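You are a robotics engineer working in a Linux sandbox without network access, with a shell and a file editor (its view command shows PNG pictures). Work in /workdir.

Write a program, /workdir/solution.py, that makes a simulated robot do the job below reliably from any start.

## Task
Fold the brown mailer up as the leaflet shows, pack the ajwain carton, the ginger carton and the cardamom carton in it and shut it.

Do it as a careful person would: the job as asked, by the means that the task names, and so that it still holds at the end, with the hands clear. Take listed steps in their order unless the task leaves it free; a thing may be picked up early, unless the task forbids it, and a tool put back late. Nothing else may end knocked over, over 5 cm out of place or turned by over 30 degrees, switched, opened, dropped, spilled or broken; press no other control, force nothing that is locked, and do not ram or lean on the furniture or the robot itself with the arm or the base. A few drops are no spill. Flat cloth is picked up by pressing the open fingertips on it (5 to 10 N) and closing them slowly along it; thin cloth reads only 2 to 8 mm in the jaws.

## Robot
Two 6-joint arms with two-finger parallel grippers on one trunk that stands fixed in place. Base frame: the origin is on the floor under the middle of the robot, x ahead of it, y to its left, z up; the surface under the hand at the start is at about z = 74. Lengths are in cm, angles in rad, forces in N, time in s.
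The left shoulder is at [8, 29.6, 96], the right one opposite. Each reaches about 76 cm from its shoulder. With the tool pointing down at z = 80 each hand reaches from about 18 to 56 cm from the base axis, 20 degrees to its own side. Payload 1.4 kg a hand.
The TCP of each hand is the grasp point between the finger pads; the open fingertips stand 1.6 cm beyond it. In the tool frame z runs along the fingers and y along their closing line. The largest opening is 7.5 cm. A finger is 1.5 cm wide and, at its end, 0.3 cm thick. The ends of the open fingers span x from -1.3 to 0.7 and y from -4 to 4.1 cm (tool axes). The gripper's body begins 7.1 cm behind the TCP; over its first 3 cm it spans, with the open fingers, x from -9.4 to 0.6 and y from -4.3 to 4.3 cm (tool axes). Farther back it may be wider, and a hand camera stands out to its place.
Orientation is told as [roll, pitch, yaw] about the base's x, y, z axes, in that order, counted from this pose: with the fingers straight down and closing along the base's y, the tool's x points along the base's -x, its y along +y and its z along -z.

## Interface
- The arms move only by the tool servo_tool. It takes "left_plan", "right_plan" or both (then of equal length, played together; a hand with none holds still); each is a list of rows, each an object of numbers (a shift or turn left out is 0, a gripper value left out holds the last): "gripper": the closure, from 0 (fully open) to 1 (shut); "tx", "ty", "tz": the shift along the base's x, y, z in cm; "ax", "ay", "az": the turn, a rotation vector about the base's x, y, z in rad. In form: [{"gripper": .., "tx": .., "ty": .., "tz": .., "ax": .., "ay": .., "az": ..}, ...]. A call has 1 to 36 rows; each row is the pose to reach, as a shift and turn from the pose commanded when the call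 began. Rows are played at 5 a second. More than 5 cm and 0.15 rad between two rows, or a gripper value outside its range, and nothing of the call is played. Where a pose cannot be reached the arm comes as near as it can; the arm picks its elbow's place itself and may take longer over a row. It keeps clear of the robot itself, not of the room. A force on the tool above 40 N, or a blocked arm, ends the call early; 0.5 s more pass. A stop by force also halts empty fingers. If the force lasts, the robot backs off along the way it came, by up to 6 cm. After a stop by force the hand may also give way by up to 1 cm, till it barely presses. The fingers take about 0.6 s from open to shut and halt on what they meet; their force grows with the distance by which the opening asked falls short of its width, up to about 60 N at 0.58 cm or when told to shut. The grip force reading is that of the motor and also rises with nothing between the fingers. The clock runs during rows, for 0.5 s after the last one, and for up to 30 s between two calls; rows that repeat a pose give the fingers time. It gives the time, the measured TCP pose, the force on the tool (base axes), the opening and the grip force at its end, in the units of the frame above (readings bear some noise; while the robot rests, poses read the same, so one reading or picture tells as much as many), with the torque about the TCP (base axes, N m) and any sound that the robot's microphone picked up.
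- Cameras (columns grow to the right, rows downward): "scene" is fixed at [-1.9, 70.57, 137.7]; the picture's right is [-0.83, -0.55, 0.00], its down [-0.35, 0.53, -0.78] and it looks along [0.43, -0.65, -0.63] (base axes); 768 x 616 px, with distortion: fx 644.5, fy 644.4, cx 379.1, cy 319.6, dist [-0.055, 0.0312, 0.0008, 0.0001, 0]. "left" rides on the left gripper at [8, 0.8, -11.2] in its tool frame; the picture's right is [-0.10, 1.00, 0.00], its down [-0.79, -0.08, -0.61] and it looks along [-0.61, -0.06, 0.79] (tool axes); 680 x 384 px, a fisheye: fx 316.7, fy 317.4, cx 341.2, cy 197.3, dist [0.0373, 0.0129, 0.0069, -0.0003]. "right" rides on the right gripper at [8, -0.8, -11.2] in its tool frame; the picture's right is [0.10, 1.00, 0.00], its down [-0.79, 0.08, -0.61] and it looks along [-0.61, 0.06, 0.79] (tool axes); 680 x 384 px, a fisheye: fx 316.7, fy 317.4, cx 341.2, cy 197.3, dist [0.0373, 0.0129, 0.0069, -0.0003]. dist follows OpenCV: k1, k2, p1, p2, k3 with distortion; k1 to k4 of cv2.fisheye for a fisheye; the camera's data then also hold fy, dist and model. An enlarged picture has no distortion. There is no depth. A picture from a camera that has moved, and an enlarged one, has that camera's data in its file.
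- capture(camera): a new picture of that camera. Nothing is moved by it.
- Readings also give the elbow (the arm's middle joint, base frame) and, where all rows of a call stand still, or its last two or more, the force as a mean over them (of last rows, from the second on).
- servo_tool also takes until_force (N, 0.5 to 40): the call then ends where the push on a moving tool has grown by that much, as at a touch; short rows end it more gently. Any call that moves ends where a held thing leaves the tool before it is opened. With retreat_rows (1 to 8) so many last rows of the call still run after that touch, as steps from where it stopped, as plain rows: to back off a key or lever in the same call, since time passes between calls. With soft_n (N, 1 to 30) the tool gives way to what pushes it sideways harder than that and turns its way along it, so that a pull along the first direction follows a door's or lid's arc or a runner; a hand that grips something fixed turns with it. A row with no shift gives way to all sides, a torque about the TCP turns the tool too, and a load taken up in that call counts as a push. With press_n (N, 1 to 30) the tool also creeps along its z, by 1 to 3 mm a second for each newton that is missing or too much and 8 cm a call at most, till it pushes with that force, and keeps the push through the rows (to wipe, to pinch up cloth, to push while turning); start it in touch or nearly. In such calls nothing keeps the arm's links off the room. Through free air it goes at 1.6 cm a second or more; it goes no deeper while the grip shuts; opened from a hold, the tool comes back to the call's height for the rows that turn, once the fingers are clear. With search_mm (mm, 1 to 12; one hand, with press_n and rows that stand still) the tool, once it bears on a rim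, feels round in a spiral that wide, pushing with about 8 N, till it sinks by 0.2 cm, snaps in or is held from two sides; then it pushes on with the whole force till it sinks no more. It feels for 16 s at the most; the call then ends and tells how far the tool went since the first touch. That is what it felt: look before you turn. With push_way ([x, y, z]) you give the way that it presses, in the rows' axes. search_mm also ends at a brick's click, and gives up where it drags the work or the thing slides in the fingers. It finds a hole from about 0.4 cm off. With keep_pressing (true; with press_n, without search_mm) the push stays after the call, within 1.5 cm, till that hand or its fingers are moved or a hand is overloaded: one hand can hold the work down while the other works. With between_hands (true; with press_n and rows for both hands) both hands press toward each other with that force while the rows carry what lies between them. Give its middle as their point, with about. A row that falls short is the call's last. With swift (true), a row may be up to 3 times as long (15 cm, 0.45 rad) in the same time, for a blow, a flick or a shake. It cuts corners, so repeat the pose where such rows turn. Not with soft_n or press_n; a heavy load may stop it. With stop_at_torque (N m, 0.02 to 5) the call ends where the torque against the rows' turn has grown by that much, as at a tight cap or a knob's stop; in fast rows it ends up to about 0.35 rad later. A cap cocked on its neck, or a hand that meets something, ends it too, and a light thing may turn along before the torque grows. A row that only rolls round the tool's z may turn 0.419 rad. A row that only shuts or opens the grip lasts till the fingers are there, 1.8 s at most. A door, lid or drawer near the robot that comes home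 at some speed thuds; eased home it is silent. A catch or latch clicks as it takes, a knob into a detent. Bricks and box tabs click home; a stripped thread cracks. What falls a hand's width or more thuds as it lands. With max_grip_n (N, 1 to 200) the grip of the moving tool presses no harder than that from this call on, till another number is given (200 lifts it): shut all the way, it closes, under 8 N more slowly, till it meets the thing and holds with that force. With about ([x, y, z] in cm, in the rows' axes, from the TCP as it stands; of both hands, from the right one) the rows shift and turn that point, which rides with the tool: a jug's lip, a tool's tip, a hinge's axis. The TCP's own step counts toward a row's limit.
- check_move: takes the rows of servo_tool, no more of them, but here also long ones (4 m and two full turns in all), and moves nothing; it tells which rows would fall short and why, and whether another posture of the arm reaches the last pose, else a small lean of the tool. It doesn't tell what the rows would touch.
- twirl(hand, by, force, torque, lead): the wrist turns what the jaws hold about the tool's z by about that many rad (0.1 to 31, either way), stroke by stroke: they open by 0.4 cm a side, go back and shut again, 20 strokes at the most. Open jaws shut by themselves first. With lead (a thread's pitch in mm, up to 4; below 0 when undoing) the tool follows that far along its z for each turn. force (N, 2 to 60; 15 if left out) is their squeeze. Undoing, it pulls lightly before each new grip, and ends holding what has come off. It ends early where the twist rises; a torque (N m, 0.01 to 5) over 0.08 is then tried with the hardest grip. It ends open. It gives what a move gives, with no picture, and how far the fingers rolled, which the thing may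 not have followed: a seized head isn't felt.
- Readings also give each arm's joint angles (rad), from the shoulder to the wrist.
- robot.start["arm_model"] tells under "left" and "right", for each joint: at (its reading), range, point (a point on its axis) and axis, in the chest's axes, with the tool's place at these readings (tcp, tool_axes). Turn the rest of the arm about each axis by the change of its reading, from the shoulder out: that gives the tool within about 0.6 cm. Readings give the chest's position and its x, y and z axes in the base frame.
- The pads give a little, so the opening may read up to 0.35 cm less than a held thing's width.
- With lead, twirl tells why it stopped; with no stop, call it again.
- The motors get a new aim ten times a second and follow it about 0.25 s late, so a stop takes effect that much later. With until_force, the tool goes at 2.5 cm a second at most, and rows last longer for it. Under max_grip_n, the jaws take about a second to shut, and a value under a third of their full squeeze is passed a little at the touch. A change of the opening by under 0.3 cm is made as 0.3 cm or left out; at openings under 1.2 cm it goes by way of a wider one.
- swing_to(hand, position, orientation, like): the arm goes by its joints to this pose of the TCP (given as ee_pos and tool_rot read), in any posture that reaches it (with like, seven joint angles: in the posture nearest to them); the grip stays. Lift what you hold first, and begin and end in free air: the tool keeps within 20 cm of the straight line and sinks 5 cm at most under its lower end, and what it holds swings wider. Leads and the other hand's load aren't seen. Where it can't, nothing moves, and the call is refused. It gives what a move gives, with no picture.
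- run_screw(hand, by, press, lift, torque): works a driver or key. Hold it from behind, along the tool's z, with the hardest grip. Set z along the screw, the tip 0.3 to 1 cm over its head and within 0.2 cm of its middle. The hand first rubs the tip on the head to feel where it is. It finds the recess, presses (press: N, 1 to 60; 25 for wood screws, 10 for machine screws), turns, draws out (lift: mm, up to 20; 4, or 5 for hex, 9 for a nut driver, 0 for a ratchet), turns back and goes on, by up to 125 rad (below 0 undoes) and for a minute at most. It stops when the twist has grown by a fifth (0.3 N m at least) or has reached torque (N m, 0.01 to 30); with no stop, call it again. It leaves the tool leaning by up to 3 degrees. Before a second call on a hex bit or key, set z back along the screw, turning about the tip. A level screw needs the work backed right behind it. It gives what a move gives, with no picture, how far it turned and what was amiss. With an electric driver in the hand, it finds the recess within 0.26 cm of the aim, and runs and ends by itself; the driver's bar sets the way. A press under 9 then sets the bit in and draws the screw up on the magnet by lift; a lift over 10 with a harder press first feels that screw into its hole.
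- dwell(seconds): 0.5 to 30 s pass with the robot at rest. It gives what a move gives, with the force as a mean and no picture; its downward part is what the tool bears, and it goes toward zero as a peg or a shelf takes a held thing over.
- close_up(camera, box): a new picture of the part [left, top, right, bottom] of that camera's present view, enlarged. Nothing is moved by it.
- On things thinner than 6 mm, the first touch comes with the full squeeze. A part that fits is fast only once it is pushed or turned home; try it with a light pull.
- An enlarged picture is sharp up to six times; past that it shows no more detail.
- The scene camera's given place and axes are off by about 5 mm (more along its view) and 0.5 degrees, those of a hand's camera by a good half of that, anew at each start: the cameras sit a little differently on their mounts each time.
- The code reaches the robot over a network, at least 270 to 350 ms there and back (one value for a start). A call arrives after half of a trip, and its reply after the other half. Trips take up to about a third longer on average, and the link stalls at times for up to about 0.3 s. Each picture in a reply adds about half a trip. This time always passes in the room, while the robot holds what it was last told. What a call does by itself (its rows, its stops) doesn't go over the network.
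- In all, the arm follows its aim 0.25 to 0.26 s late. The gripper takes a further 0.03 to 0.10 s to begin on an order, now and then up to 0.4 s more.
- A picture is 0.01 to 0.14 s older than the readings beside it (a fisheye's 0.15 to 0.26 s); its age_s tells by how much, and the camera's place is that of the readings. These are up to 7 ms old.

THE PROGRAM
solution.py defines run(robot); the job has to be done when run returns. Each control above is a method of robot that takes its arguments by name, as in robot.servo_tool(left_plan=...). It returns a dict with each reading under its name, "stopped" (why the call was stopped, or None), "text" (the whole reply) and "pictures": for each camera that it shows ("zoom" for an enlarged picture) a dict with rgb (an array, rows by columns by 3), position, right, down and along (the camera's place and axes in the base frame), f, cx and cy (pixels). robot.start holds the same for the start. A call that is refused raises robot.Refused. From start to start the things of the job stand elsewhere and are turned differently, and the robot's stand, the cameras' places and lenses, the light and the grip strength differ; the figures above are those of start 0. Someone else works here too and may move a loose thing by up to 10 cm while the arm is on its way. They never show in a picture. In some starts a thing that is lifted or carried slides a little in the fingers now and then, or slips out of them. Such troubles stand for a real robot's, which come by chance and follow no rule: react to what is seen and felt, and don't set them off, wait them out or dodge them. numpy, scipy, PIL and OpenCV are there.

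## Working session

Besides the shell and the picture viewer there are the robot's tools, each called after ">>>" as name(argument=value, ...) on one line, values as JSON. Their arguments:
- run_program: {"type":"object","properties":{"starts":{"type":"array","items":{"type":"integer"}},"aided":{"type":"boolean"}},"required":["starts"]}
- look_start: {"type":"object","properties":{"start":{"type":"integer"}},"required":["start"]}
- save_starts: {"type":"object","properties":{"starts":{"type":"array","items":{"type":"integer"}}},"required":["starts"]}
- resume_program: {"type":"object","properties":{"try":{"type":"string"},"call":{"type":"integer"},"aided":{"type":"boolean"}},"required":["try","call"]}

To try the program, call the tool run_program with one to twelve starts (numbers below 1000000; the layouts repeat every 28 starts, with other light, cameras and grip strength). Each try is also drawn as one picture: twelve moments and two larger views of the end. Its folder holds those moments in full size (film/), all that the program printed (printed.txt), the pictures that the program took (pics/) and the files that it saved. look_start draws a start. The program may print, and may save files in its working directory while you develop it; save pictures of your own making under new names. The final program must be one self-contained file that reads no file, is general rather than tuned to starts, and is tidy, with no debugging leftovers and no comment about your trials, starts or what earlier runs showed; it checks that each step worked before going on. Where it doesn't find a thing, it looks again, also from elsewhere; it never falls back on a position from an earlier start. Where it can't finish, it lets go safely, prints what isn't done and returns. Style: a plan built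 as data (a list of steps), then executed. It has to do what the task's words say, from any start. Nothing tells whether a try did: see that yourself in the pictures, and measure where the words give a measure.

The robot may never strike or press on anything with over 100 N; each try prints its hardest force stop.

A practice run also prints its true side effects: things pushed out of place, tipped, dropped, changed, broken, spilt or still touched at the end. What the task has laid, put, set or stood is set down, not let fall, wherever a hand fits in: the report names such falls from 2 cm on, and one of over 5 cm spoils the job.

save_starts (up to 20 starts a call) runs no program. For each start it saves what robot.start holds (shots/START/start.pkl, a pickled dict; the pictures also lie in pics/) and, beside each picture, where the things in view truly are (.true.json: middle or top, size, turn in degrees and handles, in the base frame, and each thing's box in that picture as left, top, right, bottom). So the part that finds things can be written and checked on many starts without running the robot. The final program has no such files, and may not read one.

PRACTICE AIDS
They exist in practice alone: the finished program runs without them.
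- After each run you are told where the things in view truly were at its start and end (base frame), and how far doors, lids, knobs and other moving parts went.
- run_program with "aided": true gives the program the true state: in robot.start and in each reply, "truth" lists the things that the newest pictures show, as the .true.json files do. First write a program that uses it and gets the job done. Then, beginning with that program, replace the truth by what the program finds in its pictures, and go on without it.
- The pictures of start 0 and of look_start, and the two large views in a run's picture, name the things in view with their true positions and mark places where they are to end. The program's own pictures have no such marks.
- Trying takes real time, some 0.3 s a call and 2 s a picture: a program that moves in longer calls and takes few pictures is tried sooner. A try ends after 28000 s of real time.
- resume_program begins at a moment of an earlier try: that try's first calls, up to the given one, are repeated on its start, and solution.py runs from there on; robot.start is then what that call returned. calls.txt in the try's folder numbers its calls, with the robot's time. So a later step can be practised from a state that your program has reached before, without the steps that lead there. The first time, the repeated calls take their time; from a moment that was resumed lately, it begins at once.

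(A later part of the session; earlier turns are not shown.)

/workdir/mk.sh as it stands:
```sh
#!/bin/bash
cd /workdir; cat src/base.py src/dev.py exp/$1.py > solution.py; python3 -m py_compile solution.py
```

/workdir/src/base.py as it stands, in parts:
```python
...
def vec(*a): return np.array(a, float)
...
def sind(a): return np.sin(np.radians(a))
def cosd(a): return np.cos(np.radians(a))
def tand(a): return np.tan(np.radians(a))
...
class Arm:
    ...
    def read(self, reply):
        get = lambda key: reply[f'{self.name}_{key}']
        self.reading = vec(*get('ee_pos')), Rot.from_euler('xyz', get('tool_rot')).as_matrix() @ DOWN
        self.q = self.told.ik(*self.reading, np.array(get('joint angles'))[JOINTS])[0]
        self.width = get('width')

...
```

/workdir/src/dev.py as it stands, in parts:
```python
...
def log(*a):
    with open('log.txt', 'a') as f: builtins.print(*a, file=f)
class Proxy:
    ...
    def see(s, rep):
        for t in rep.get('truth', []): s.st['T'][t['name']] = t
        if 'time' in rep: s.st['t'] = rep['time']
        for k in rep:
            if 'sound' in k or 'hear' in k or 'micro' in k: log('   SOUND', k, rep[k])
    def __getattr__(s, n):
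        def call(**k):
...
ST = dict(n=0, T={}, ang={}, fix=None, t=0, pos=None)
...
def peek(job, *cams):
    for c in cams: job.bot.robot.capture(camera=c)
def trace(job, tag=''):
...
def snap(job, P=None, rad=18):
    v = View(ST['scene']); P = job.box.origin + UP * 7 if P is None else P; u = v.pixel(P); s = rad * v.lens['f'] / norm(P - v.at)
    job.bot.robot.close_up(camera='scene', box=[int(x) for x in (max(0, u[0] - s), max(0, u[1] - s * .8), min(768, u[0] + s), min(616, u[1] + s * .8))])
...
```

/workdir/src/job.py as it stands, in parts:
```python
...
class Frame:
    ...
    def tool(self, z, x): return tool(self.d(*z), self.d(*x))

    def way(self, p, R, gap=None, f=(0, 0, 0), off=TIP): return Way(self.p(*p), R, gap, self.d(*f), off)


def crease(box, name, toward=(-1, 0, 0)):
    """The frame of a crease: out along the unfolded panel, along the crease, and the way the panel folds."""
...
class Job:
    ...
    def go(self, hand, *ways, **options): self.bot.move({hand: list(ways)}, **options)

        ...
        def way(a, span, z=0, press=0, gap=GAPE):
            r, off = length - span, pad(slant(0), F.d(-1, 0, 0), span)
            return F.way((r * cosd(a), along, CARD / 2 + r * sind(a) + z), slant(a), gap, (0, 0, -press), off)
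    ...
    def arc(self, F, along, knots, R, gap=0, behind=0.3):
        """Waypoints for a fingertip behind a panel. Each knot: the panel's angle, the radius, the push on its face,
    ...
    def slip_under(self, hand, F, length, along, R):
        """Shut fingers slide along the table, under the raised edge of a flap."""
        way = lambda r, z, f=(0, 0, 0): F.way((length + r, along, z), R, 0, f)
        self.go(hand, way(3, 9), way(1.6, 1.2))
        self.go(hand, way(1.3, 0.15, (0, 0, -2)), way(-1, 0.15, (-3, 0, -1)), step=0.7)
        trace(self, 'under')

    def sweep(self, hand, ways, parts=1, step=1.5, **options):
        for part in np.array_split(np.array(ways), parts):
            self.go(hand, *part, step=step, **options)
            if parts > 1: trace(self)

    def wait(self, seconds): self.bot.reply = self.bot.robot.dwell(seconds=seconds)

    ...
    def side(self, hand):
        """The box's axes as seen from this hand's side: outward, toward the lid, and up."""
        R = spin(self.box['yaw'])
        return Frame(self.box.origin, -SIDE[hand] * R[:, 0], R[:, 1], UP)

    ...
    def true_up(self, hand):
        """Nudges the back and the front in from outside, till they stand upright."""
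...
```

```bash
cd /workdir && cat src/vision.py mk.py last.sh tmp/mz.py; ls runs | tail -5; ls start0 start0/pics; ls tmp exp pics shots
```

```text
# ---- Seeing ----
class View:
    """A picture with its camera's pose: `at` is its place, the rows of `axes` are right, down and along."""
    def __init__(self, picture, arm=None):
        self.lens = {k: picture.get(k) for k in ('f', 'fy', 'cx', 'cy', 'dist', 'model')}
        self.rgb = np.asarray(picture['rgb'])
        self.at, self.axes = vec(*picture['position']), np.array([picture[k] for k in ('right', 'down', 'along')], float)
        if arm:
            p, R = arm.reading
            self.hand, self.q, self.seat = arm.name, arm.q, ((self.at - p) @ R, self.axes @ R)
            self.at, self.axes = self.placed(arm.pose(), arm.mount)

    def placed(self, pose, mount):
        p, R = pose
        return p + R @ (self.seat[0] + mount[:3]), self.seat[1] @ (R @ turn(mount[3:])).T

    def moved(self, x):
        v = copy.copy(self)
        v.at, v.axes = self.at + x[:3], self.axes @ turn(x[3:]).T
        return v

    def pixel(self, P):
        x, y, z = np.moveaxis((P - self.at) @ self.axes.T, -1, 0)
        c = self.lens
        if c['model'] == 'fisheye':
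            r = np.hypot(x, y) + 1e-9
            t = np.arctan2(r, z)
            g = t * np.polyval([*c['dist'][3::-1], 1], t * t) / r
        else:
            z = np.maximum(z, 0.8 * np.hypot(x, y) + 1e-9)
            g = np.polyval([c['dist'][1], c['dist'][0], 1], (x * x + y * y) / z ** 2) / z
        return np.stack([x * g * c['f'] + c['cx'], y * g * (c['fy'] or c['f']) + c['cy']], -1)

    def colour(self, pixels):
        xy = np.atleast_3d(pixels).astype('f4') if pixels.ndim == 3 else pixels[None].astype('f4')
        out = cv2.remap(self.rgb, xy[..., 0], xy[..., 1], cv2.INTER_LINEAR).astype('f4')
        return out.reshape(pixels.shape[:-1] + (3,))


def chroma(rgb):
    """Red over blue, and green over the two, in logarithms."""
    r, g, b = np.moveaxis(np.log(rgb + 4.0), -1, 0)
    return r - b, g - (r + b) / 2


def is_card(rgb):
    warm, green = chroma(rgb)
    return (warm > 0.27) & (warm < 1.0) & (green > -0.02) & (green < 0.2)


def is_table(rgb):
    warm, green = chroma(rgb)
    return (warm < -0.12) & (warm > -0.75) & (np.abs(green) < 0.12)


CELL = 0.5
GRID = np.stack(np.meshgrid(np.arange(0, 105, CELL), np.arange(-72, 72, CELL), [TABLE], indexing='ij'), -1)[:, :, 0]


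def spot_blank(views):
    """The best match of the flat blank's shape with the table as seen from above: a Box, and its score."""
    seen = 0
    for v in views:
        rgb = v.colour(v.pixel(GRID))
        seen = seen + (is_card(rgb) * 1.0 - is_table(rgb)).astype('f4')
    seen, best, half = np.clip(seen, -1, 1), (-np.inf, None), 72
    for yaw in range(0, 360, 4):
        shape = np.zeros((2 * half + 1,) * 2, 'u1')
        for *_, outline in PANELS.values():
            cv2.fillPoly(shape, [np.rint((np.array(outline) @ spin(yaw)[:2, :2].T)[:, ::-1] / CELL + half).astype('i4')], 1)
        kernel = 2.0 * shape - cv2.dilate(shape, np.ones((15, 15)))
        score = cv2.filter2D(seen, -1, kernel.astype('f4'), borderType=cv2.BORDER_CONSTANT)[:140] / np.abs(kernel).sum()
        i = np.unravel_index(score.argmax(), score.shape)
        if score[i] > best[0]: best = score[i], Box(*GRID[i][:2], wrap(yaw))
    return best[::-1]


class Outline:
    """The edges of the mailer that a view shows: points on its panels, and their normals in the picture."""
    def __init__(self, view, box):
        T = box.panels()
        R, t = T[0][RIM.panel], T[1][RIM.panel]
        to_world = lambda local: np.einsum('nij,nj->ni', R, local) + t
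        eye = np.einsum('nji,nj->ni', R, view.at - t) - RIM.point
        local = RIM.point + np.outer(((eye * RIM.normal).sum(1) > 0) != (eye[:, 2] > 0), UP * CARD)
        P = to_world(local)
        at = view.pixel(P)
        along = view.pixel(to_world(local + np.cross(UP, RIM.normal) * 0.1)) - at
        normal = along[:, ::-1] * (1, -1) / (norm(along, axis=1)[:, None] + 1e-9)
        middle = RIM.point + UP * CARD / 2 - RIM.normal * 0.15
        sign = np.sign(((at - view.pixel(to_world(middle))) * normal).sum(1))[:, None]
        out = np.cross(P - view.at, np.einsum('nij,nj->ni', R, np.cross(UP, RIM.normal)))
        out *= (np.sign((out * (P - to_world(middle))).sum(1)) / (norm(out, axis=1) + 1e-9))[:, None]
        gap = box.depth(view.at, P + out * 0.5) - norm(P - view.at, axis=1)
        shown = box.depth(view.at, P, RIM.panel) > norm(P - view.at, axis=1) - 0.1
        keep = shown & (gap > 2.0) & (at > 4).all(1) & (at < vec(*view.rgb.shape[1::-1]) - 5).all(1)
        self.view, self.panel, self.local = view, RIM.panel[keep], local[keep]
        self.at, self.normal, self.free = at[keep], (normal * sign)[keep], np.isinf(gap[keep])

    def search(self, reach):
        """Looks along each normal for the step from card to table."""
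        if not len(self.at):
            self.found, self.target = np.zeros(0, bool), self.at
            return
        t = np.arange(-reach - 3, reach + 3.01, 0.5)
        rgb = self.view.colour(self.at[:, None] + self.normal[:, None] * t[:, None])
        warm, t = rgb[..., 0] - rgb[..., 2], t[6:-6]
        step = np.maximum(warm[:, 5:-7] - warm[:, 7:-5], 0) * is_card(rgb[:, :-12]) * is_table(rgb[:, 12:])
        liked = step * np.exp(-(t / reach) ** 2) * self.free[:, None]
        step = step * (np.abs(t - t[liked.argmax(1), None]) <= 1.5) + 1e-9
        self.found = liked.max(1) > 2
        self.target = self.at + self.normal * ((step @ t) / step.sum(1))[:, None]

    def misses(self, T, shift):
        i = self.found
        P = np.einsum('nij,nj->ni', T[0][self.panel[i]], self.local[i]) + T[1][self.panel[i]]
        return ((self.view_0.moved(shift).pixel(P) - self.target[i]) * self.normal[i]).sum(1)


def fit(views, box, loose, play=(0.15, 0.005), reaches=(12, 8, 5, 3)):
    """Fits the box's values named in loose, {name: how far it may be off}, to the edges in the views.
    Each camera may give by play (cm, rad). Returns the box, the cameras' shifts, the edges and the solution."""
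    names, n = list(loose), len(loose)
    scale = np.r_[list(loose.values()), np.tile(np.repeat(play, 3), len(views))]
    x = np.zeros(len(scale))
    split = lambda x: (box.changed(dict(zip(names, x[:n] * scale[:n]))), (x * scale)[n:].reshape(-1, 6))
    for reach in reaches:
        now, shifts = split(x)
        edges = [Outline(v.moved(s), now) for v, s in zip(views, shifts)]
        for e, v in zip(edges, views):
            e.view_0 = v
            e.search(reach)

        def misses(x):
            now, shifts = split(x)
            T = now.panels()
            m = np.concatenate([e.misses(T, s) for e, s in zip(edges, shifts)])
            soft = 0.3 + reach / 6
            return np.r_[np.sign(m) * np.sqrt(np.log1p((m / soft) ** 2)), x]
        solution = least_squares(misses, x, max_nfev=8, diff_step=None)
        x = solution.x
    return *split(x), edges, solution
#!/usr/bin/env python3
"""mk.py [stop] | mk.py run step [stop] : builds the development solution.py"""
import sys,glob,base64,zlib,pickle,py_compile,os
os.chdir('/workdir'); a=sys.argv[1:]; state=None; stop=999
if len(a)>=2:
    d=sorted(glob.glob('runs/*'))[-1] if a[0]=='-' else glob.glob(f'runs/*{a[0]}*')[-1] if '_' in a[0] else glob.glob(f'runs/{int(a[0]):03d}_*')[0]
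    raw=open(f'{d}/ck{a[1]}.pkl','rb').read(); state=base64.b64encode(zlib.compress(raw)).decode()
    print('resume',os.path.basename(d),'call',pickle.loads(raw)[1]['n']); a=a[2:]
if a: stop=int(a[0])
src=''.join(open(f'src/{f}.py').read() for f in('base','model','vision','job','plan','exp','dev'))
open('solution.py','w').write(src+f'STATE={state!r}\nSTOP={stop}\n'); py_compile.compile('solution.py',doraise=True)
#!/bin/bash
# prints of the last N runs
cd /workdir; for d in $(ls -d runs/* | sort -V | tail -${1:-1}); do echo "== $d"; cat $d/log.txt $d/printed.txt 2>/dev/null | tail -${2:-200}| cut -c1-${3:-260}; cp $d/film.png tmp/film.png; done; date
import cv2,glob,numpy as np,sys,os
# montage: run pattern cols width [indices]
runs=sorted(glob.glob('runs/*'),key=lambda s:int(s.split('/')[1].split('_')[0]))
d=runs[int(sys.argv[1])] if sys.argv[1][0]=='-' else glob.glob(f'runs/{sys.argv[1]}_*')[0]
f=sorted(sum([glob.glob(f'{d}/pics/*{p}*.png') for p in sys.argv[2].split(',')],[]),key=lambda s:int(os.path.basename(s).split('_')[0])); n=int(sys.argv[3]); w=int(sys.argv[4])
if len(sys.argv)>5: f=eval('f['+sys.argv[5]+']') if ':' in sys.argv[5] else [f[int(i)] for i in sys.argv[5].split(',')]
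ims=[]; h=max(int(w*cv2.imread(x).shape[0]/cv2.imread(x).shape[1]) for x in f)
for x in f:
    im=cv2.imread(x); im=cv2.resize(im,(w,int(w*im.shape[0]/im.shape[1])),interpolation=cv2.INTER_AREA); im=(255*(im/255.)**0.75).astype('u1')
    im=np.vstack([im,np.zeros((h-im.shape[0],w,3),'u1')]); cv2.putText(im,os.path.basename(x)[:-4],(3,15),0,0.5,(0,255,255),1); ims.append(im)
while len(ims)%n: ims.append(ims[0]*0)
cv2.imwrite('tmp/a.jpg',np.vstack([np.hstack(ims[i:i+n]) for i in range(0,len(ims),n)]))
065_start23
066_start10
067_start23
068_start23
069_start23
start0:
pics

start0/pics:
000_left.json
000_left.png
000_right.json
000_right.png
000_scene.json
000_scene.png
exp:
e1.py
e10.py
e11.py
e12.py
e13.py
e2.py
e3.py
e4.py
e5.py
e6.py
e7.py
e8.py
e9.py

pics:

shots:
0
1
10
11
12
13
14
15
16
17
18
19
2
20
21
22
23
24
25
26
27
3
4
5
6
7
8
9

tmp:
a.jpg
cal1.py
cal2.py
col.py
film.png
fitk.py
fr.py
g.py
geo.py
m0.jpg
m1.jpg
mont.py
mz.py
o2.py
ortho.png
ortho.py
ov.py
r.py
r1.py
t1.py
t2.py
```

View /workdir/start0/pics/000_scene.png

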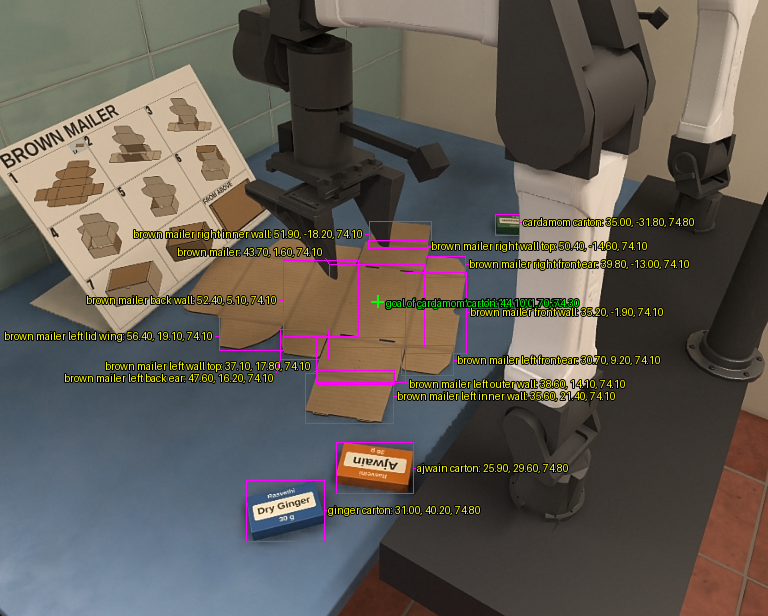

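```bash
cd /workdir && ls shots/0 shots/0/pics; python3 -c "
import json,glob
d=json.load(open(glob.glob('shots/0/pics/*scene.true.json')[0]))
for t in (d if isinstance(d,list) else d.get('things',d)):
    print(json.dumps(t)[:420])
"; ls runs/062*; cat runs/062*/log.txt | tail -20; ls runs/062*/pics runs/063*/pics runs/064*/pics runs/065*/pics
```

```text
shots/0:
pics
start.pkl

shots/0/pics:
000_left.json
000_left.png
000_left.true.json
000_right.json
000_right.png
000_right.true.json
000_scene.json
000_scene.png
000_scene.true.json
{"name": "brown mailer", "centre": [43.7, 1.6, 74.1], "size": [19.6, 11.3, 0.3], "yaw": -68.0, "tilt": 0, "foot_top_z": [74.0, 74.3], "box": [329, 264, 424, 347]}
{"name": "ajwain carton", "centre": [25.9, 29.6, 74.8], "size": [8.5, 5.0, 1.7], "yaw": 24.0, "tilt": 0, "foot_top_z": [74.0, 75.7], "box": [336, 442, 413, 493]}
{"name": "brown mailer inside", "top": [44.1, 1.7, 74.3], "size": [15.2, 8.6], "yaw": -68.0}
{"name": "ginger carton", "centre": [31.0, 40.2, 74.8], "size": [8.0, 4.8, 1.7], "yaw": -130.0, "tilt": 0, "foot_top_z": [74.0, 75.7], "box": [246, 480, 324, 541]}
{"name": "cardamom carton", "centre": [35.0, -31.8, 74.8], "size": [7.5, 4.5, 1.6], "yaw": 28.0, "tilt": 0, "foot_top_z": [74.0, 75.6], "box": [495, 214, 519, 235]}
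{"name": "brown mailer left inner wall", "centre": [35.6, 21.4, 74.1], "handles": [[34.5, 24.0, 74.1]], "moves": "turns", "axis": [0.92, 0.38, 0.0], "pivot": [37.0, 18.1, 74.1], "now": 0.0, "shut_open": [90.0, 0.0], "box": [305, 373, 393, 423]}
{"name": "brown mailer left wall top", "centre": [37.1, 17.8, 74.1], "moves": "turns", "axis": [0.92, 0.38, 0.0], "pivot": [37.2, 17.4, 74.1], "now": 0.0, "shut_open": [90.0, 0.0], "box": [317, 370, 394, 384]}
{"name": "brown mailer left outer wall", "centre": [38.6, 14.1, 74.1], "moves": "turns", "axis": [0.92, 0.38, 0.0], "pivot": [40.0, 10.7, 74.1], "now": -0.0, "shut_open": [90.0, 0.0], "box": [316, 337, 405, 382]}
{"name": "brown mailer left front ear", "centre": [30.7, 9.2, 74.1], "handles": [[30.3, 11.1, 74.1]], "moves": "turns", "axis": [0.92, 0.38, 0.0], "pivot": [31.5, 6.8, 74.1], "now": -0.0, "shut_open": [90.0, 0.0], "box": [401, 345, 453, 375]}
{"name": "brown mailer left back ear", "centre": [47.6, 16.2, 74.1], "handles": [[46.5, 17.8, 74.1]], "moves": "turns", "axis": [0.92, 0.38, 0.0], "pivot": [48.8, 13.9, 74.1], "now": 0.0, "shut_open": [90.0, 0.0], "box": [280, 329, 328, 359]}
{"name": "brown mailer left lid wing", "centre": [56.4, 19.1, 74.1], "handles": [[56.3, 22.2, 74.1]], "moves": "turns", "axis": [0.92, 0.38, 0.0], "pivot": [57.3, 16.6, 74.1], "now": 0.0, "shut_open": [90.0, 0.0], "box": [219, 317, 283, 350]}
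{"name": "brown mailer front wall", "centre": [35.2, -1.9, 74.1], "moves": "turns", "axis": [-0.38, 0.92, 0.0], "pivot": [38.5, -0.6, 74.1], "now": 0.0, "shut_open": [90.0, 0.0], "box": [405, 272, 466, 353]}
{"name": "brown mailer right front ear", "centre": [39.8, -13.0, 74.1], "handles": [[40.9, -14.6, 74.1]], "moves": "turns", "axis": [-0.92, -0.38, 0.0], "pivot": [38.7, -10.8, 74.1], "now": -0.0, "shut_open": [90.0, 0.0], "box": [425, 256, 465, 277]}
{"name": "brown mailer back wall", "centre": [52.4, 5.1, 74.1], "moves": "turns", "axis": [0.38, -0.92, 0.0], "pivot": [49.0, 3.7, 74.1], "now": -0.0, "shut_open": [90.0, 0.0], "box": [283, 260, 358, 336]}
{"name": "brown mailer right inner wall", "centre": [51.9, -18.2, 74.1], "handles": [[53.0, -20.8, 74.1]], "moves": "turns", "axis": [-0.92, -0.38, 0.0], "pivot": [50.5, -14.9, 74.1], "now": 0.0, "shut_open": [90.0, 0.0], "box": [369, 221, 431, 247]}
{"name": "brown mailer right wall top", "centre": [50.4, -14.6, 74.1], "moves": "turns", "axis": [-0.92, -0.38, 0.0], "pivot": [50.3, -14.3, 74.1], "now": 0.0, "shut_open": [90.0, 0.0], "box": [368, 240, 427, 248]}
calls.txt
ck10.pkl
ck11.pkl
ck12.pkl
film
film.png
log.txt
pics
printed.txt
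solution.py
  nudged B=92 Lid=-20 |l -8.1,6.3,3.6 e-0.1,0.1,-0.4 P-0,-4,0 |r 5.2,-1.0,0.5 e-0.1,-0.3,0.1 P0,0,-23
  nudged F=92 Lid=-19 |l -8.0,-6.2,4.0 e0.0,0.0,0 P-1,3,1
  trued |l -19.9,-2.9,12.9 e0.1,0.1,-0.1 P-0,-0,0
  under li=16 |l -23.5,2.5,0.1 e0.4,-0.3,-0.2 P1,-0,0
  up lo=87 lt=8 li=27 |l -7.7,2.8,13.6 e0.1,0.0,0.0 P2,1,-1
  caged F=91 lo=88 lt=13 li=110 |l -4.6,3.1,5.4 e0.1,0.3,0.2 P0,0,-0
   lo=90 lt=12 li=131 |l -5.9,3.3,3.9 e0.2,0.5,0.5 P0,0,-1
   lfe=90 lt=20 li=136 |l -7.4,3.5,3.5 e0.1,0.7,0.9 P1,2,-4
  end
[11] lock_side ['left'] call 148 t=388
  pressed 6 grip 200 w2.41 1.7 lt=27 li=133 |l -8.9,-1.9,8.5 e0.6,0.4,0.4 P-1,-0,-7
STOP stopped in row 7 (left hand): the held thing left the tool; the commanded pose is now the measured one
  pressed 10 grip 200 w1.25 1.9 M0,0.1 y0 lt=53 li=122 |l -9.3,-2.0,7.7 e0.2,0.3,-0.2 P-1,-2,-7
  pressed 20 grip 200 w1.22 0.4 lt=56 li=120
  pressed 26 grip 200 w1.22 0.0 lt=69 li=108 |l -9.4,-2.2,7.2 e0.1,0.1,-0.4 P-1,-3,-23
  pressed 26 grip 200 w0.82 50.8 li=111 |l -9.5,-2.1,7.4 e0.0,0.2,-0.2 P-1,-2,-24 w0.82
  pressed 26 grip 200 w1.42 19.4 lt=71 li=104
  pressed 26 grip 200 w0.86 33.7 lt=69 li=111
  look {'x': 40.3, 'y': 0.2, 'yaw': -89.7}
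  end M0.0,0.0 y0 lo=51 lt=39 li=77 |l -9.5,-5.8,15.4 e0.0,-0.4,-0.4 P-0,1,0
runs/062_start23/pics:
203_left.json
203_left.png
207_zoom.json
207_zoom.png

runs/063_start23/pics:
201_right.json
201_right.png
202_zoom.json
202_zoom.png
204_right.json
204_right.png
205_zoom.json
205_zoom.png
207_right.json
207_right.png
208_zoom.json
208_zoom.png
210_right.json
210_right.png
211_zoom.json
211_zoom.png
213_right.json
213_right.png
214_zoom.json
214_zoom.png
215_left.json
215_left.png
219_zoom.json
219_zoom.png

runs/064_start23/pics:
211_left.json
211_left.png
216_zoom.json
216_zoom.png

runs/065_start23/pics:
209_left.json
209_left.png
213_zoom.json
213_zoom.png
```

```bash
cd /workdir && cat runs/063*/log.txt | tail -14; python3 tmp/mz.py 063 zoom 2 800 0:4
```

```text
[11] lock_side ['left'] call 148 t=388
  pressed 6 w2.41 1.7 [-0.7  2.  -5.5] lt=27 li=133 |l -8.9,-1.9,8.5 e0.6,0.4,0.4 P-1,0,-8
STOP stopped in row 7 (left hand): the held thing left the tool; the commanded pose is now the measured one
  pressed 10 w1.25 1.8 [-0.8  0.6 -4.8] M0,0.1 y0 lt=54 li=122 |l -9.3,-2.0,7.7 e0.2,0.3,-0.2 P-1,-3,-7
  pressed 10 w0.86 29.1 [-1.4  0.2 -5.5] lt=58
  pressed 26 w1.35 0.0 [ -1.1   1.  -26.5] M-0.2,-0.1 y-1 lt=70 li=106 rfe=94 |l -9.4,-2.3,7.1 e0.1,0,-0.5 P-1,-2,-24 |r 5.4,-1.3,9.5 e0.4,-0.3,0 P-1,-2,-3
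  pressed 26 w0.86 51.5 [  1.8  -1.8 -24.8] lt=69 li=111 |l -9.5,-2.2,7.4 e0.0,0.1,-0.2 P-1,-2,-25 w0.86 |r 5.4,-1.4,9.5 e0.4,-0.4,0 P-1,-2,-4
  pressed 33 w1.29 0.5 [ -1.4   0.8 -31.9] M-0.2,-0.2 y-1 li=109 rfe=92 |l -9.4,-2.3,7.1 e0.1,0,-0.4 P-1,-2,-31 |r 5.2,-1.6,9.5 e0.2,-0.6,0 P0,-2,-4
  pressed 33 w0.86 51.3 [ -0.8  -1.2 -31. ] li=112
  look {'x': 37.7, 'y': 2.7, 'yaw': -83.7}
  end M0.0,0.0 y0 tilt12 B=90 lo=85 lt=43 li=90 rfe=91 ro=10 |l -7.5,-2.6,15.1 e-0.4,-0.6,-0.7 P-0,0,2
```

View /workdir/tmp/a.jpg

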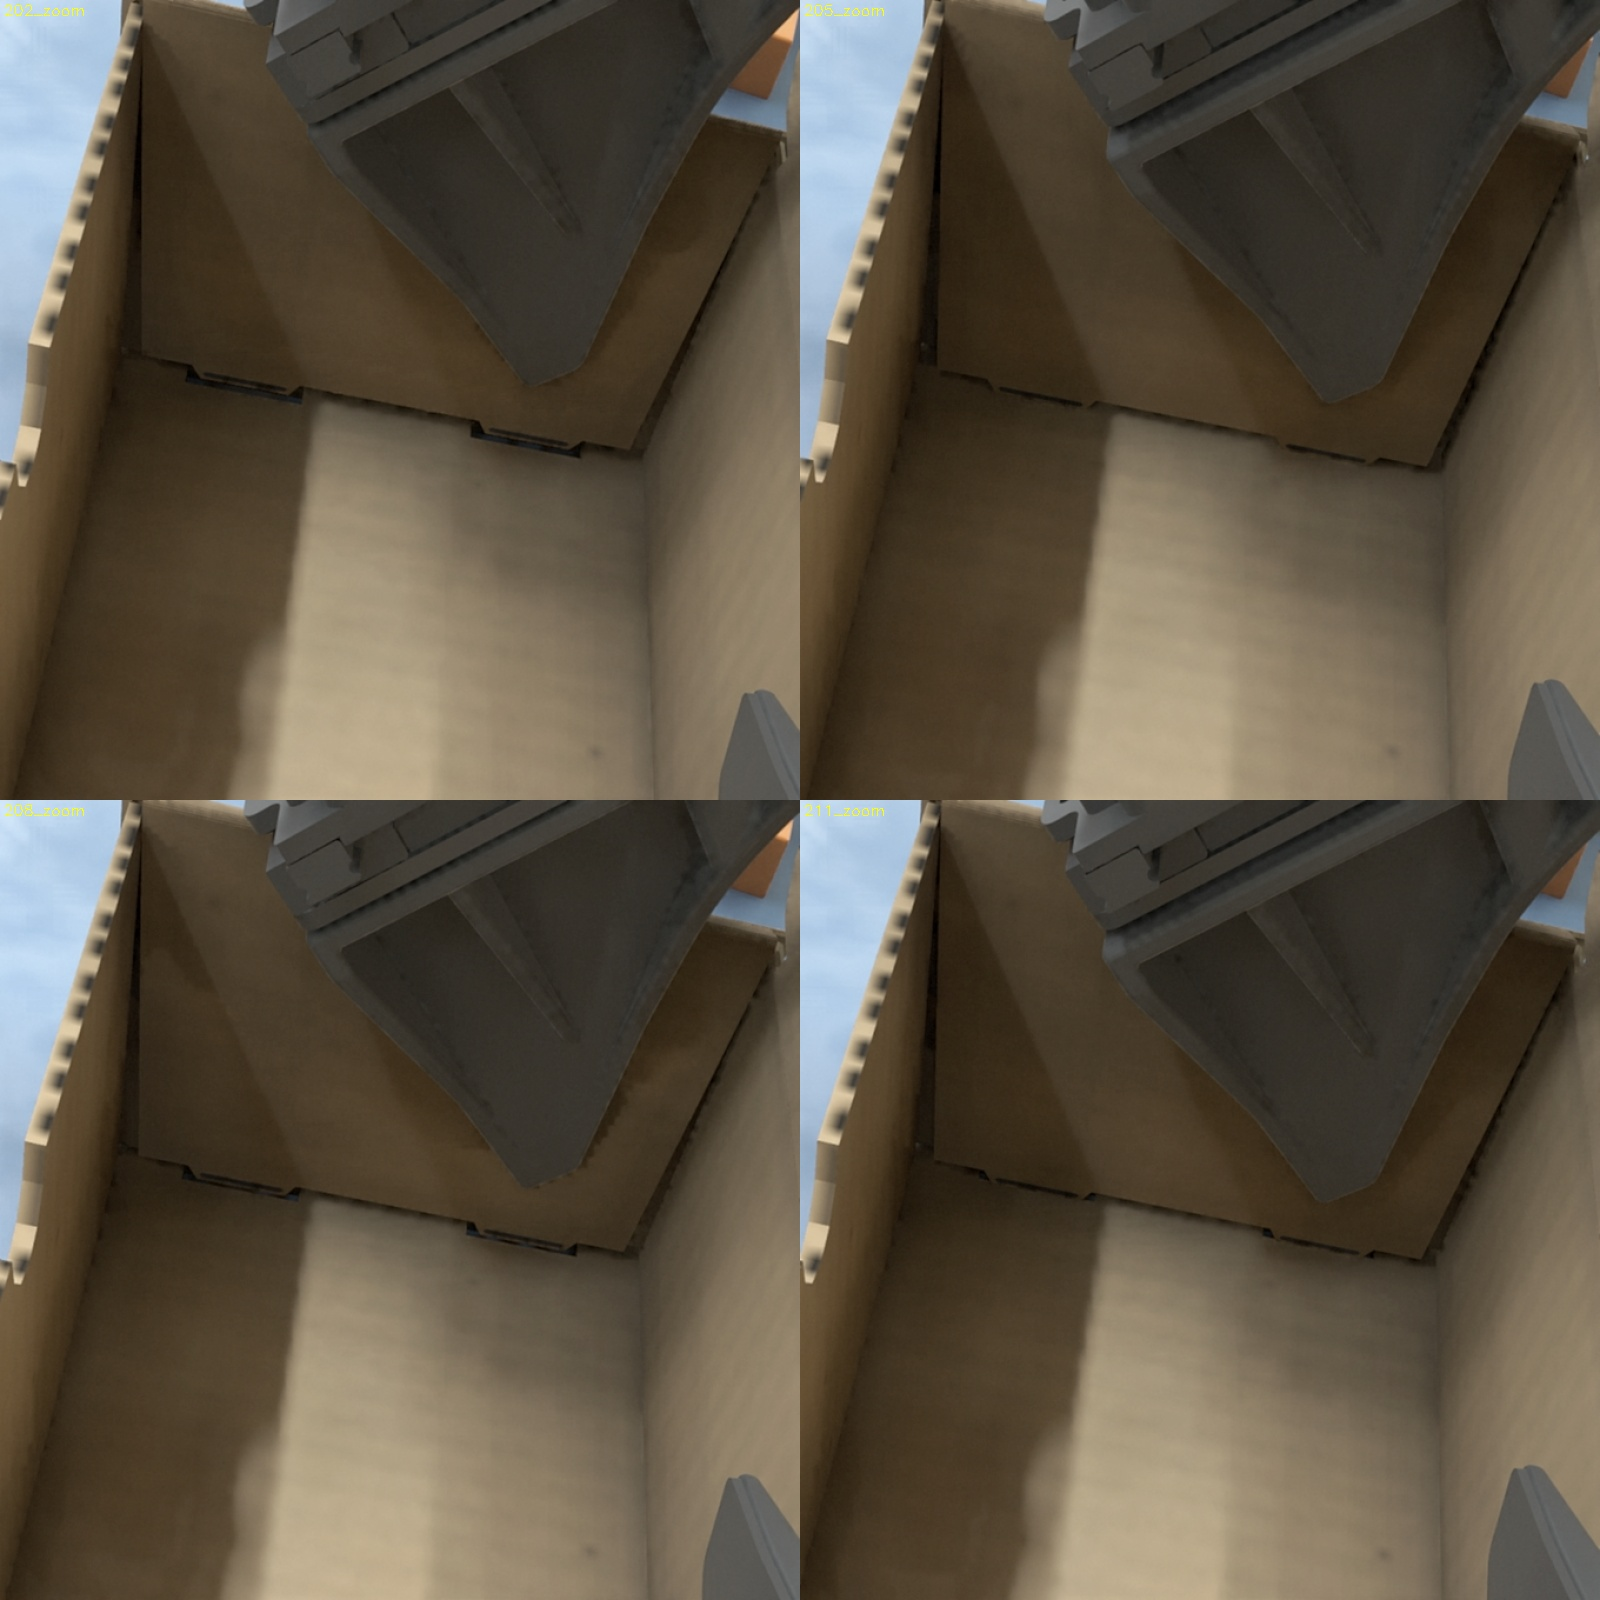

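```bash
cd /workdir && grep -l SOUND runs/*/log.txt | head; grep -il "click\|thud\|sound\|microphone" runs/*/*.txt | head; tail -12 runs/062*/calls.txt | cut -c1-250; cat runs/062*/printed.txt | head; python3 -c "
import pickle
s=pickle.load(open('runs/062_start23/ck12.pkl','rb'))
r=s[0]['reply']; print(list(r)); print(r['text'][:2500])
"
```

```text
151 395.6 s servo_tool
152 397.0 s servo_tool
153 399.4 s servo_tool
154 401.6 s servo_tool
155 403.7 s servo_tool
156 405.8 s servo_tool
157 407.8 s servo_tool
158 408.1 s capture
159 410.5 s servo_tool
160 411.9 s servo_tool
161 413.3 s servo_tool
162 413.6 s close_up
['stopped', 'text', 'time', 'left_ee_pos', 'left_tool_rot', 'left_contact_force', 'left_moment', 'left_width', 'left_finger_force', 'left_joint angles', 'left_elbow', 'right_ee_pos', 'right_tool_rot', 'right_contact_force', 'right_moment', 'right_width', 'right_finger_force', 'right_joint angles', 'right_elbow', "left joints allow a turn about the tool's z of", 'chest position', 'chest axes', 'truth']
time: 413.3
left_ee_pos: [38.77, 9.29, 85.34]
left_tool_rot: [0.009, -0.679, -0.068]
left_contact_force: [-0.4, 0.2, -3.0]
left_moment: [-0.06, -0.03, -0.04]
left_width: 3.96
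left_finger_force: 0.1
left_joint angles: [0.668, 0.232, 0.0, 2.189, 0.136, 1.941, 0.49]
left_elbow: [12.3, 25.0, 121.7]
right_ee_pos: [38.67, -4.59, 75.55]
right_tool_rot: [-0.002, -0.286, -0.049]
right_contact_force: [0.0, -1.3, 27.8]
right_moment: [0.04, 0.06, 0.04]
right_width: 0.0
right_finger_force: 39.4
right_joint angles: [0.668, 0.733, 0.0, 1.747, 0.445, 1.759, 0.698]
right_elbow: [21.4, -17.78, 115.6]
left joints allow a turn about the tool's z of: [2.618, -1.571]
chest position: [-0.05, -0.01, 95.99]
chest axes: [[1.0, 0.0, 0.0004], [0.0, 1.0, 0.0], [-0.0004, 0.0, 1.0]]
```

```bash
cd /workdir && for r in 064 065 067 068 069; do echo == $r; tail -16 runs/${r}_*/log.txt | cut -c1-200; done; grep -n -A14 "def lock_side" runs/065*/solution.py | cut -c1-220
```

```text
== 064
  pressed 6 3 w2.97 0.5 t19.6 i136.6 o90.4 |l -8.8,-2.1,8.2 e0.7,0.2,0.1 P-2,-2,-4
  pressed 20 3 w2.97 1.0 t22.7 i135.2 o90.4 lt=23 li=135
  pressed 28 3 w2.97 0.1 t23.4 i134.7 o90.3 |l -8.9,-2.5,7.4 e0.6,-0.2,-0.1 P-2,-0,-27
  pressed 28 3 w2.97 0.0 t23.4 i134.7 o90.3
STOP stopped in row 6 (left hand): the held thing left the tool; the commanded pose is now the measured one
  pressed 28 2 w1.95 0.1 t57.8 i111.8 o89.7 M0,0.2 y0 lt=58 li=112 |l -9.1,-2.3,7.1 e0.4,0,-0.4 P-1,-1,-27
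  pressed 28 1.3 w1.29 0.7 t69.9 i106.4 o89.7 lt=70 li=106 |l -9.4,-2.3,7.0 e0.1,0.0,-0.5 P-1,-2,-25
  pressed 30 1.0 w1.12 10.0 t69.5 i108.1 o89.8 li=108
  pressed 30 1.4 w1.42 0.0 t69.7 i108.0 o89.8
  pressed 30 0.9 w1.06 11.3 t69.4 i109.0 o89.9 li=109
  pressed 30 1.4 w1.42 0.0 t69.6 i108.9 o89.8
  pressed 30 0.8 w0.89 19.5 t69.6 i110.4 o90.0 li=110
  pressed 30 1.4 w1.39 0.1 t69.9 i106.4 o89.7 li=106
  pressed 30 0.7 w0.89 20.6 t69.6 i110.5 o90.0 li=110
  look {'x': 40.4, 'y': 0.2, 'yaw': -89.7}
  end M0.0,0.0 y0 lo=52 lt=37 li=79 |l -9.8,-6.1,14.8 e-0.3,-0.6,-1.0 P-1,-0,5
== 065
[11] lock_side ['left'] call 148 t=388
STOP stopped in row 7 (left hand): the held thing left the tool; the commanded pose is now the measured one
  pressed 26 1.3 0 w1.42 0.1 t70.7 i105.0 o89.7 M0.1,0.1 y0 lt=71 li=105 |l -9.3,-2.4,7.0 e0.2,-0.1,-0.6 P-2,-3,-22 |r 22.4,-1.3,12.2 e0.4,-0.6,-0.8 P-1,0,-0
  pressed 26 0.9 0 w1.02 9.6 t69.3 i109.3 o89.9 lt=69 li=109 |l -9.3,-2.4,7.3 e0.2,-0.1,-0.2 P-1,-1,-24
  pressed 26 1.6 6 w1.68 3.4 t69.3 i109.3 o89.9 |l -9.4,-2.5,7.1 e0.1,-0.2,-0.4 P-1,-1,-23 |r 22.4,-1.2,12.2 e0.4,-0.5,-0.8 P-1,0,-0
  pressed 26 1.2 6 w1.29 5.9 t69.3 i109.6 o89.9 M0,0.2 y0 |l -9.2,-2.3,7.4 e0.3,0,-0.1 P-2,-1,-22 |r 22.4,-1.2,12.3 e0.4,-0.5,-0.7 P-1,0,-0
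  pressed 26 2.2 12 w2.24 2.7 t69.5 i109.3 o89.9 M0.1,0.1 y0 |l -9.2,-2.4,7.1 e0.3,-0.1,-0.4 P-1,-1,-24 |r 22.4,-1.2,12.3 e0.4,-0.5,-0.7 P-1,0,-0
  pressed 26 1.7 12 w1.78 9.9 t69.3 i110.7 o90.0 M0.1,0.2 y0 li=111 |l -9.1,-2.3,7.4 e0.4,0.0,-0.1 P-1,-1,-24 |r 22.4,-1.2,12.3 e0.4,-0.5,-0.7 P-1,0,-0
  pressed 26 2.8 18 w3.0 11.0 t70.5 i104.8 o89.7 lt=70 li=105 |l -9.0,-2.2,7.2 e0.5,0.1,-0.3 P-1,-1,-24 w3.0
  pressed 26 2.2 18 w2.28 6.3 t68.7 i111.2 o90.0 M0.2,0.2 y0 lt=69 li=111 |l -9.0,-2.2,7.4 e0.5,0.1,-0.1 P-1,-1,-21
  pressed 26 1.8 18 w2.11 20.7 t68.3 i111.7 o90.1
  look {'x': 37.7, 'y': -0.9, 'yaw': -88.7}
  end M0.0,0.0 y0 B=90 Lid=-18 lo=65 lt=39 li=76 rt=1 ri=1 |l -10.5,-2.9,15.7 e0.1,-0.3,-0.1 P-0,2,-0
== 067
[11] lock_side ['left'] call 148 t=388
STOP stopped in row 7 (left hand): the held thing left the tool; the commanded pose is now the measured one
  pressed 28 1.3 0 w1.29 0.1 t69.7 i106.7 o89.8 M0,0.1 y0 lt=70 li=107 |l -9.4,-2.3,7.0 e0.1,0.0,-0.6 P-2,-3,-24 |r 5.2,-0.9,0.4 e-0.1,-0.2,0.0 P0,0,-23
  pressed 28 1.9 0 w1.88 0.0 t69.8 i106.5 o89.7
  pressed 28 2.5 0 w2.44 0.1 t69.8 i106.6 o89.7 |l -8.9,-2.2,7.2 e0.6,0.1,-0.3 P-2,-2,-25 |r 5.2,-0.9,0.4 e-0.1,-0.2,0.0 P0,0,-23
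  pressed 28 3.2 0 w3.2 0.0 t69.9 i106.5 o89.7
  pressed 28 3.2 0 w3.2 0.0 t69.9 i106.5 o89.7
  pressed 28 2 0 w1.98 0.0 t69.8 i106.5 o89.7 |l -9.3,-2.3,7.1 e0.2,0.0,-0.4 P-2,-3,-26
  pressed 28 1.3 0 w1.39 5.3 t69.7 i106.8 o89.8 |r 5.2,-0.9,0.4 e-0.1,-0.2,0.0 P0,0,-23
  pressed 28 0.8 0 w0.92 6.8 t69.4 i110.6 o90.0 li=111
  look {'x': 40.3, 'y': 0.2, 'yaw': -89.7}
  end M0.0,0.0 y0 lo=51 lt=40 li=75 |l -9.7,-5.6,15.4 e-0.2,-0.2,-0.4 P-0,-0,2 |r 5.2,-1.1,0.4 e-0.1,-0.3,0.0 P0,0,-23
== 068
[11] lock_side ['left'] call 148 t=388
STOP stopped in row 7 (left hand): the held thing left the tool; the commanded pose is now the measured one
  pressed 12 0.9 0 w0.96 4.2 [2.4, -2.4, 7.8] t58.2 i120.7 o90.4 M0,0.1 y0 lt=58 li=121 |l -9.4,-2.0,7.7 e0.1,0.3,-0.1 P-1,-2,-9
STOP stopped in row 9 (left hand): the held thing left the tool; the commanded pose is now the measured one
  pressed 26 0.9 0 w0.92 3.6 [-2.0, 2.7, 30.9] t68.5 i111.5 o90.0 M0.1,0.5 y1 lt=68 li=112 |l -9.4,-2.2,6.9 e0.1,0.1,-0.7 P-1,-3,-22 |r 5.3,-0.9,0.3 e0,-0.2,-0.1 P0,-0,-22
STOP stopped in row 4 (left hand): the force on the tool passed its limit at 40 N (the readings are from after the stop); the commanded pose is now the mea
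FAIL Trouble('a move ended early: stopped in row 4 (left hand): the force on the tool passed its limit at 40 N (the readings are from after the stop); the commanded pose is now the measured one')
  fail M0.1,0.5 y0 lt=67 li=113 |l -9.4,3.5,2.2 e0.0,0.0,0.0 P0,0,-0
== 069
  under li=16 |l -23.5,2.2,0.1 e0.5,-0.6,-0.2 P1,0,-0
  up lo=81 lt=12 li=33 |l -7.7,2.9,13.5 e0.1,0.1,0 P-0,-1,0
  caged F=86 lfe=-41 lo=76 lt=10 li=52 |l -6.0,3.9,6.6 e-1.3,1.1,1.4 P6,6,-10 raw3,1,-10
   lfe=-39 lo=64 lt=25 li=57 |l -8.4,3.8,5.4 e-2.3,1.0,1.9 P7,8,-14 raw6,5,-14 w5.68
   lo=47 lt=46 li=56 |l -11.0,3.8,4.0 e-3.4,1.0,1.5 P8,7,-13 raw7,2,-12 w5.61
  end
[9] lock_side ['left'] call 102 t=256
  pressed 16 1.3 0 w4.46 44.1 [4.5, 7.7, 14.3] t84.0 i35.6 o18.3 M0.3,-0.2 y1 lo=18 lt=84 li=36 |l -13.1,-2.0,7.3 e-3.6,0.3,-0.5 P9,-1,-23 w4.46
  pressed 26 1.3 0 w4.42 43.9 [2.7, 9.9, 26.6] t85.4 i34.5 o17.8 lt=85 li=34 |l -13.2,-2.2,7.1 e-3.7,0.1,-0.5 P8,-3,-31 w4.42
  pressed 26 0.95 0 w4.42 43.5 [2.1, 9.4, 25.5] t86.1 i33.9 o17.7 |l -13.1,-2.0,7.3 e-3.6,0.3,-0.3 P8,-2,-32 w4.42
  pressed 26 0.8 0 w4.42 44.1 [2.9, 9.5, 25.4] t86.7 i33.3 o17.6 lt=87 li=33
  pressed 26 0.6 0 w4.42 43.8 [2.3, 9.0, 25.9] t87.2 i32.7 o17.6
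  pressed 26 0 0 w4.42 43.8 [1.7, 9.9, 25.9] t87.7 i32.2 o17.5 lt=88 li=32
  pressed 26 1.3 0 w4.42 42.5 [2.4, 9.7, 25.6] t88.2 i31.7 o17.4 lo=17
  look {'x': 40.4, 'y': -0.9, 'yaw': -84.7}
  end M0.0,0.0 y0 lo=45 lt=50 li=25 |l -11.1,-4.2,15.7 e-0.1,0.2,-0.1 P1,0,-1 |r 4.5,-1.4,0.5 e0.4,-0.2,0.1 P-0,0,-24
838:    def lock_side(self, hand):
839-        S = self.side(hand)
840-        R = lambda tilt: S.tool((tand(tilt), tand(40), -1), (0, -1, 0))
841-        def foot(z, gap, f, tilt=0):
842-            return S.way((9.5, -2.3, z), R(tilt), gap, (0, 0, -f), (0.5, np.sign(R(0)[:, 1] @ S.d(1, 0, 0)) * max(0, gap / 2 - .5) * (tilt > 0), -5.9))
843-        o = OTHER[hand]; O = self.side(o)
844-        self.go(hand, foot(8.1, 2.4, 6), foot(7.9, 1.3, 10), hold=4)
845-        out = lambda u, z, tilt: O.way((u, -0.7, z), O.tool((-tand(tilt), 0.3, -1), (0, -1, 0)), 0)
846-        self.go(o, self.arm[o].aim.but(f=(0, 0, 0)), out(6, 2, 4), out(7.5, 6, 12), out(11, 11, 30), out(22, 13, 30))
847-        for z, gap, f, tilt in ((7.6, 1.3, 26, 0), (7.5, .9, 26, 0), (7.5, 1.6, 26, 6), (7.5, 1.2, 26, 6), (7.5, 2.2, 26, 12), (7.5, 1.7, 26, 12), (7.5, 2.8, 26, 18), (7.5, 2.2, 26, 18), (7.5, 1.8, 26, 18)):
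848-            self.go(hand, foot(z, gap, f, tilt), hold=7)
849-            trace(self, f'pressed {f} {gap} {tilt} w{self.arm[hand].width} {self.bot.reply[hand + "_finger_force"]} t{ST["T"]["brown mailer left wall top"]["now"]} i{ST["T"]["brown mailer left inner wall"]["now"]} o{
850-        peek(self, hand)
851-        self.go(hand, foot(7.8, 0, 0))
852-        self.go(hand, foot(7.8, 4, 0), hold=2, max_grip_n=200)
```

```bash
cd /workdir && python3 - <<'E'
s=open('src/dev.py').read()
s=s.replace("""        for k in rep:
            if 'sound' in k or 'hear' in k or 'micro' in k: log('   SOUND', k, rep[k])
""","""        for line in rep.get('text', '').split('\\n'):
            if line.strip() and not re.match(r'(time|left|right|chest|stopped|truth|picture|camera)', line): log('   TEXT', line[:150])
""")
open('src/dev.py','w').write(s)
E
cat > src/exp.py <<'E'
def ang(job, hand):
    T=ST['T']; return ' '.join(f'{k}{T[f"brown mailer {hand} {n}"]["now"]}' for k,n in (('o','outer wall'),('t','wall top'),('i','inner wall')))
def root(self, hand):
    self.true_up(hand)
    S, F, v = self.side(hand), crease(self.box, f'{hand} outer'), 0.0
    R = lambda tilt, lean=17: S.tool((-sind(tilt), tand(lean), -cosd(tilt)), (0, -1, 0))
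    self.slip_under(hand, F, 15.1, -2.8, R(55))
    self.sweep(hand, self.arc(F, -2.8, [(2, 14.1, 0, 2), (14, 14, 1, 0), (40, 13.8, 1, 0), (100, 13.6, 1, 0)], lambda a: R(55)), step=2.5)
    trace(self, 'up')
    self.go(hand, S.way((9.0, 1.5, 11), R(55), 0), S.way((9.8, 1, 9.3), R(55), 0), step=1.5)
    trace(self, 'root')
    for a, f in ((15, 2), (30, 5), (45, 7), (60, 8), (75, 9), (90, 10), (105, 11), (115, 13), (115, 17)):
        n = a + 15
        p = vec(9.84, 1, 7.45) + 1.8 * vec(-sind(a), 0, cosd(a)) + 0.35 * vec(cosd(n), 0, sind(n))
        self.go(hand, S.way(p, R(55), 0, f * vec(-cosd(n-15), 0, -sind(n-15))), hold=2, step=1)
        trace(self, f'{a} {f} ' + ang(self, hand))
    peek(self, hand); snap(self)
    self.wait(8)
    self.go(hand, S.way((8, 1, 10), R(55), 0), hold=3)
    trace(self, ang(self, hand))
Job.root = root
PLAN = PLAN[:10] + [('root', 'left')]
E
./mk.py 62 10
```

```text
resume 062_start23 call 131
```

>>> resume_program(try="062_start23", call=131, aided=true)

```text
start 23: the program ran to its end; ended at 402 s after 26 calls; force stops 0; side effects: mailer is still touched; mailer left inner is still touched; picture: runs/070_start23/film.png
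truly, at the start (base frame, cm): brown mailer middle [43.7, -6.1, 74.1], turned -81.0 degrees; ajwain carton middle [53.4, 18.2, 74.8], turned 136.0 degrees; brown mailer inside top [44.1, -6.0, 74.3], turned -81.0 degrees; ginger carton middle [44.7, 37.7, 74.8], turned 56.0 degrees; cardamom carton middle [42.5, -41.9, 74.8], turned -119.0 degrees; brown mailer left front ear middle [32.7, 4.3, 74.1], turned to -0.0 degrees (shut 90.0, open 0.0); brown mailer left inner wall middle [40.3, 15.1, 74.1], turned to 0.0 degrees (shut 90.0, open 0.0); brown mailer left wall top middle [40.9, 11.2, 74.1], turned to 0.0 degrees (shut 90.0, open 0.0); brown mailer left outer wall middle [41.6, 7.3, 74.1], turned to -0.0 degrees (shut 90.0, open 0.0); brown mailer front wall middle [34.6, -7.6, 74.1], turned to 0.0 degrees (shut 90.0, open 0.0); brown mailer right front ear middle [36.6, -19.4, 74.1], turned to -0.0 degrees (shut 90.0, open 0.0); brown mailer right outer wall middle [45.9, -19.4, 74.1], turned to -0.0 degrees (shut 90.0, open 0.0); brown mailer left back ear middle [50.8, 7.3, 74.1], turned to 0.0 degrees (shut 90.0, open 0.0); brown mailer right wall top middle [46.6, -23.3, 74.1], turned to 0.0 degrees (shut 90.0, open 0.0); brown mailer right inner wall middle [47.2, -27.2, 74.1], turned to 0.0 degrees (shut 90.0, open 0.0); brown mailer back wall middle [52.9, -4.6, 74.1], turned to -0.0 degrees (shut 90.0, open 0.0)
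truly, at the end (base frame, cm): brown mailer middle [40.6, 0.2, 74.1], turned -90.0 degrees; ajwain carton middle [48.6, 29.2, 74.8], turned 79.0 degrees; cardamom carton middle [42.5, -41.9, 74.8], turned -119.0 degrees; brown mailer left inner wall middle [40.6, 7.6, 83.7], turned to 17.8 degrees (shut 90.0, open 0.0); brown mailer left wall top middle [40.5, 10.9, 81.6], turned to 50.6 degrees (shut 90.0, open 0.0); brown mailer right front ear middle [37.7, -9.3, 77.6], turned to 91.0 degrees (shut 90.0, open 0.0); brown mailer right back ear middle [43.8, -9.3, 77.7], turned to 88.6 degrees (shut 90.0, open 0.0); brown mailer left outer wall middle [40.5, 10.6, 77.8], turned to 81.1 degrees (shut 90.0, open 0.0); brown mailer right outer wall middle [40.7, -13.3, 74.1], turned to 0.0 degrees (shut 90.0, open 0.0); brown mailer left back ear middle [43.7, 9.7, 77.7], turned to 90.1 degrees (shut 90.0, open 0.0); brown mailer left lid wing middle [48.1, 11.7, 86.6], turned to -1.5 degrees (shut 90.0, open 0.0); brown mailer left front ear middle [37.6, 9.5, 77.6], turned to 93.9 degrees (shut 90.0, open 0.0); brown mailer front wall middle [35.1, 0.2, 77.8], turned to 92.4 degrees (shut 90.0, open 0.0); brown mailer back wall middle [46.3, 0.2, 77.8], turned to 89.8 degrees (shut 90.0, open 0.0); brown mailer right wall top middle [40.7, -17.3, 74.2], turned to 0.1 degrees (shut 90.0, open 0.0); brown mailer lid middle [48.1, 0.3, 86.6], turned to -18.9 degrees (shut 90.0, open 0.0)
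truly, parts that move: brown mailer left front ear turns from 90 (shut) to 0 (open) degrees: -0 at the start, -0 to 93.9 on the way, 93.9 at the end; brown mailer left inner wall turns from 90 (shut) to 0 (open) degrees: 0 at the start, 0 to 33.5 on the way, 17.8 at the end; brown mailer left wall top turns from 90 (shut) to 0 (open) degrees: 0 at the start, -0.7 to 76.3 on the way, 50.6 at the end; brown mailer left outer wall turns from 90 (shut) to 0 (open) degrees: -0 at the start, -0 to 90.4 on the way, 81.1 at the end; brown mailer front wall turns from 90 (shut) to 0 (open) degrees: 0 at the start, 0 to 92.4 on the way, 92.4 at the end; brown mailer right front ear turns from 90 (shut) to 0 (open) degrees: -0 at the start, -0 to 91 on the way, 91 at the end; brown mailer right outer wall turns from 90 (shut) to 0 (open) degrees: -0 at the start, -0 to -0 on the way, 0 at the end; brown mailer left back ear turns from 90 (shut) to 0 (open) degrees: 0 at the start, 0 to 90.1 on the way, 90.1 at the end
```

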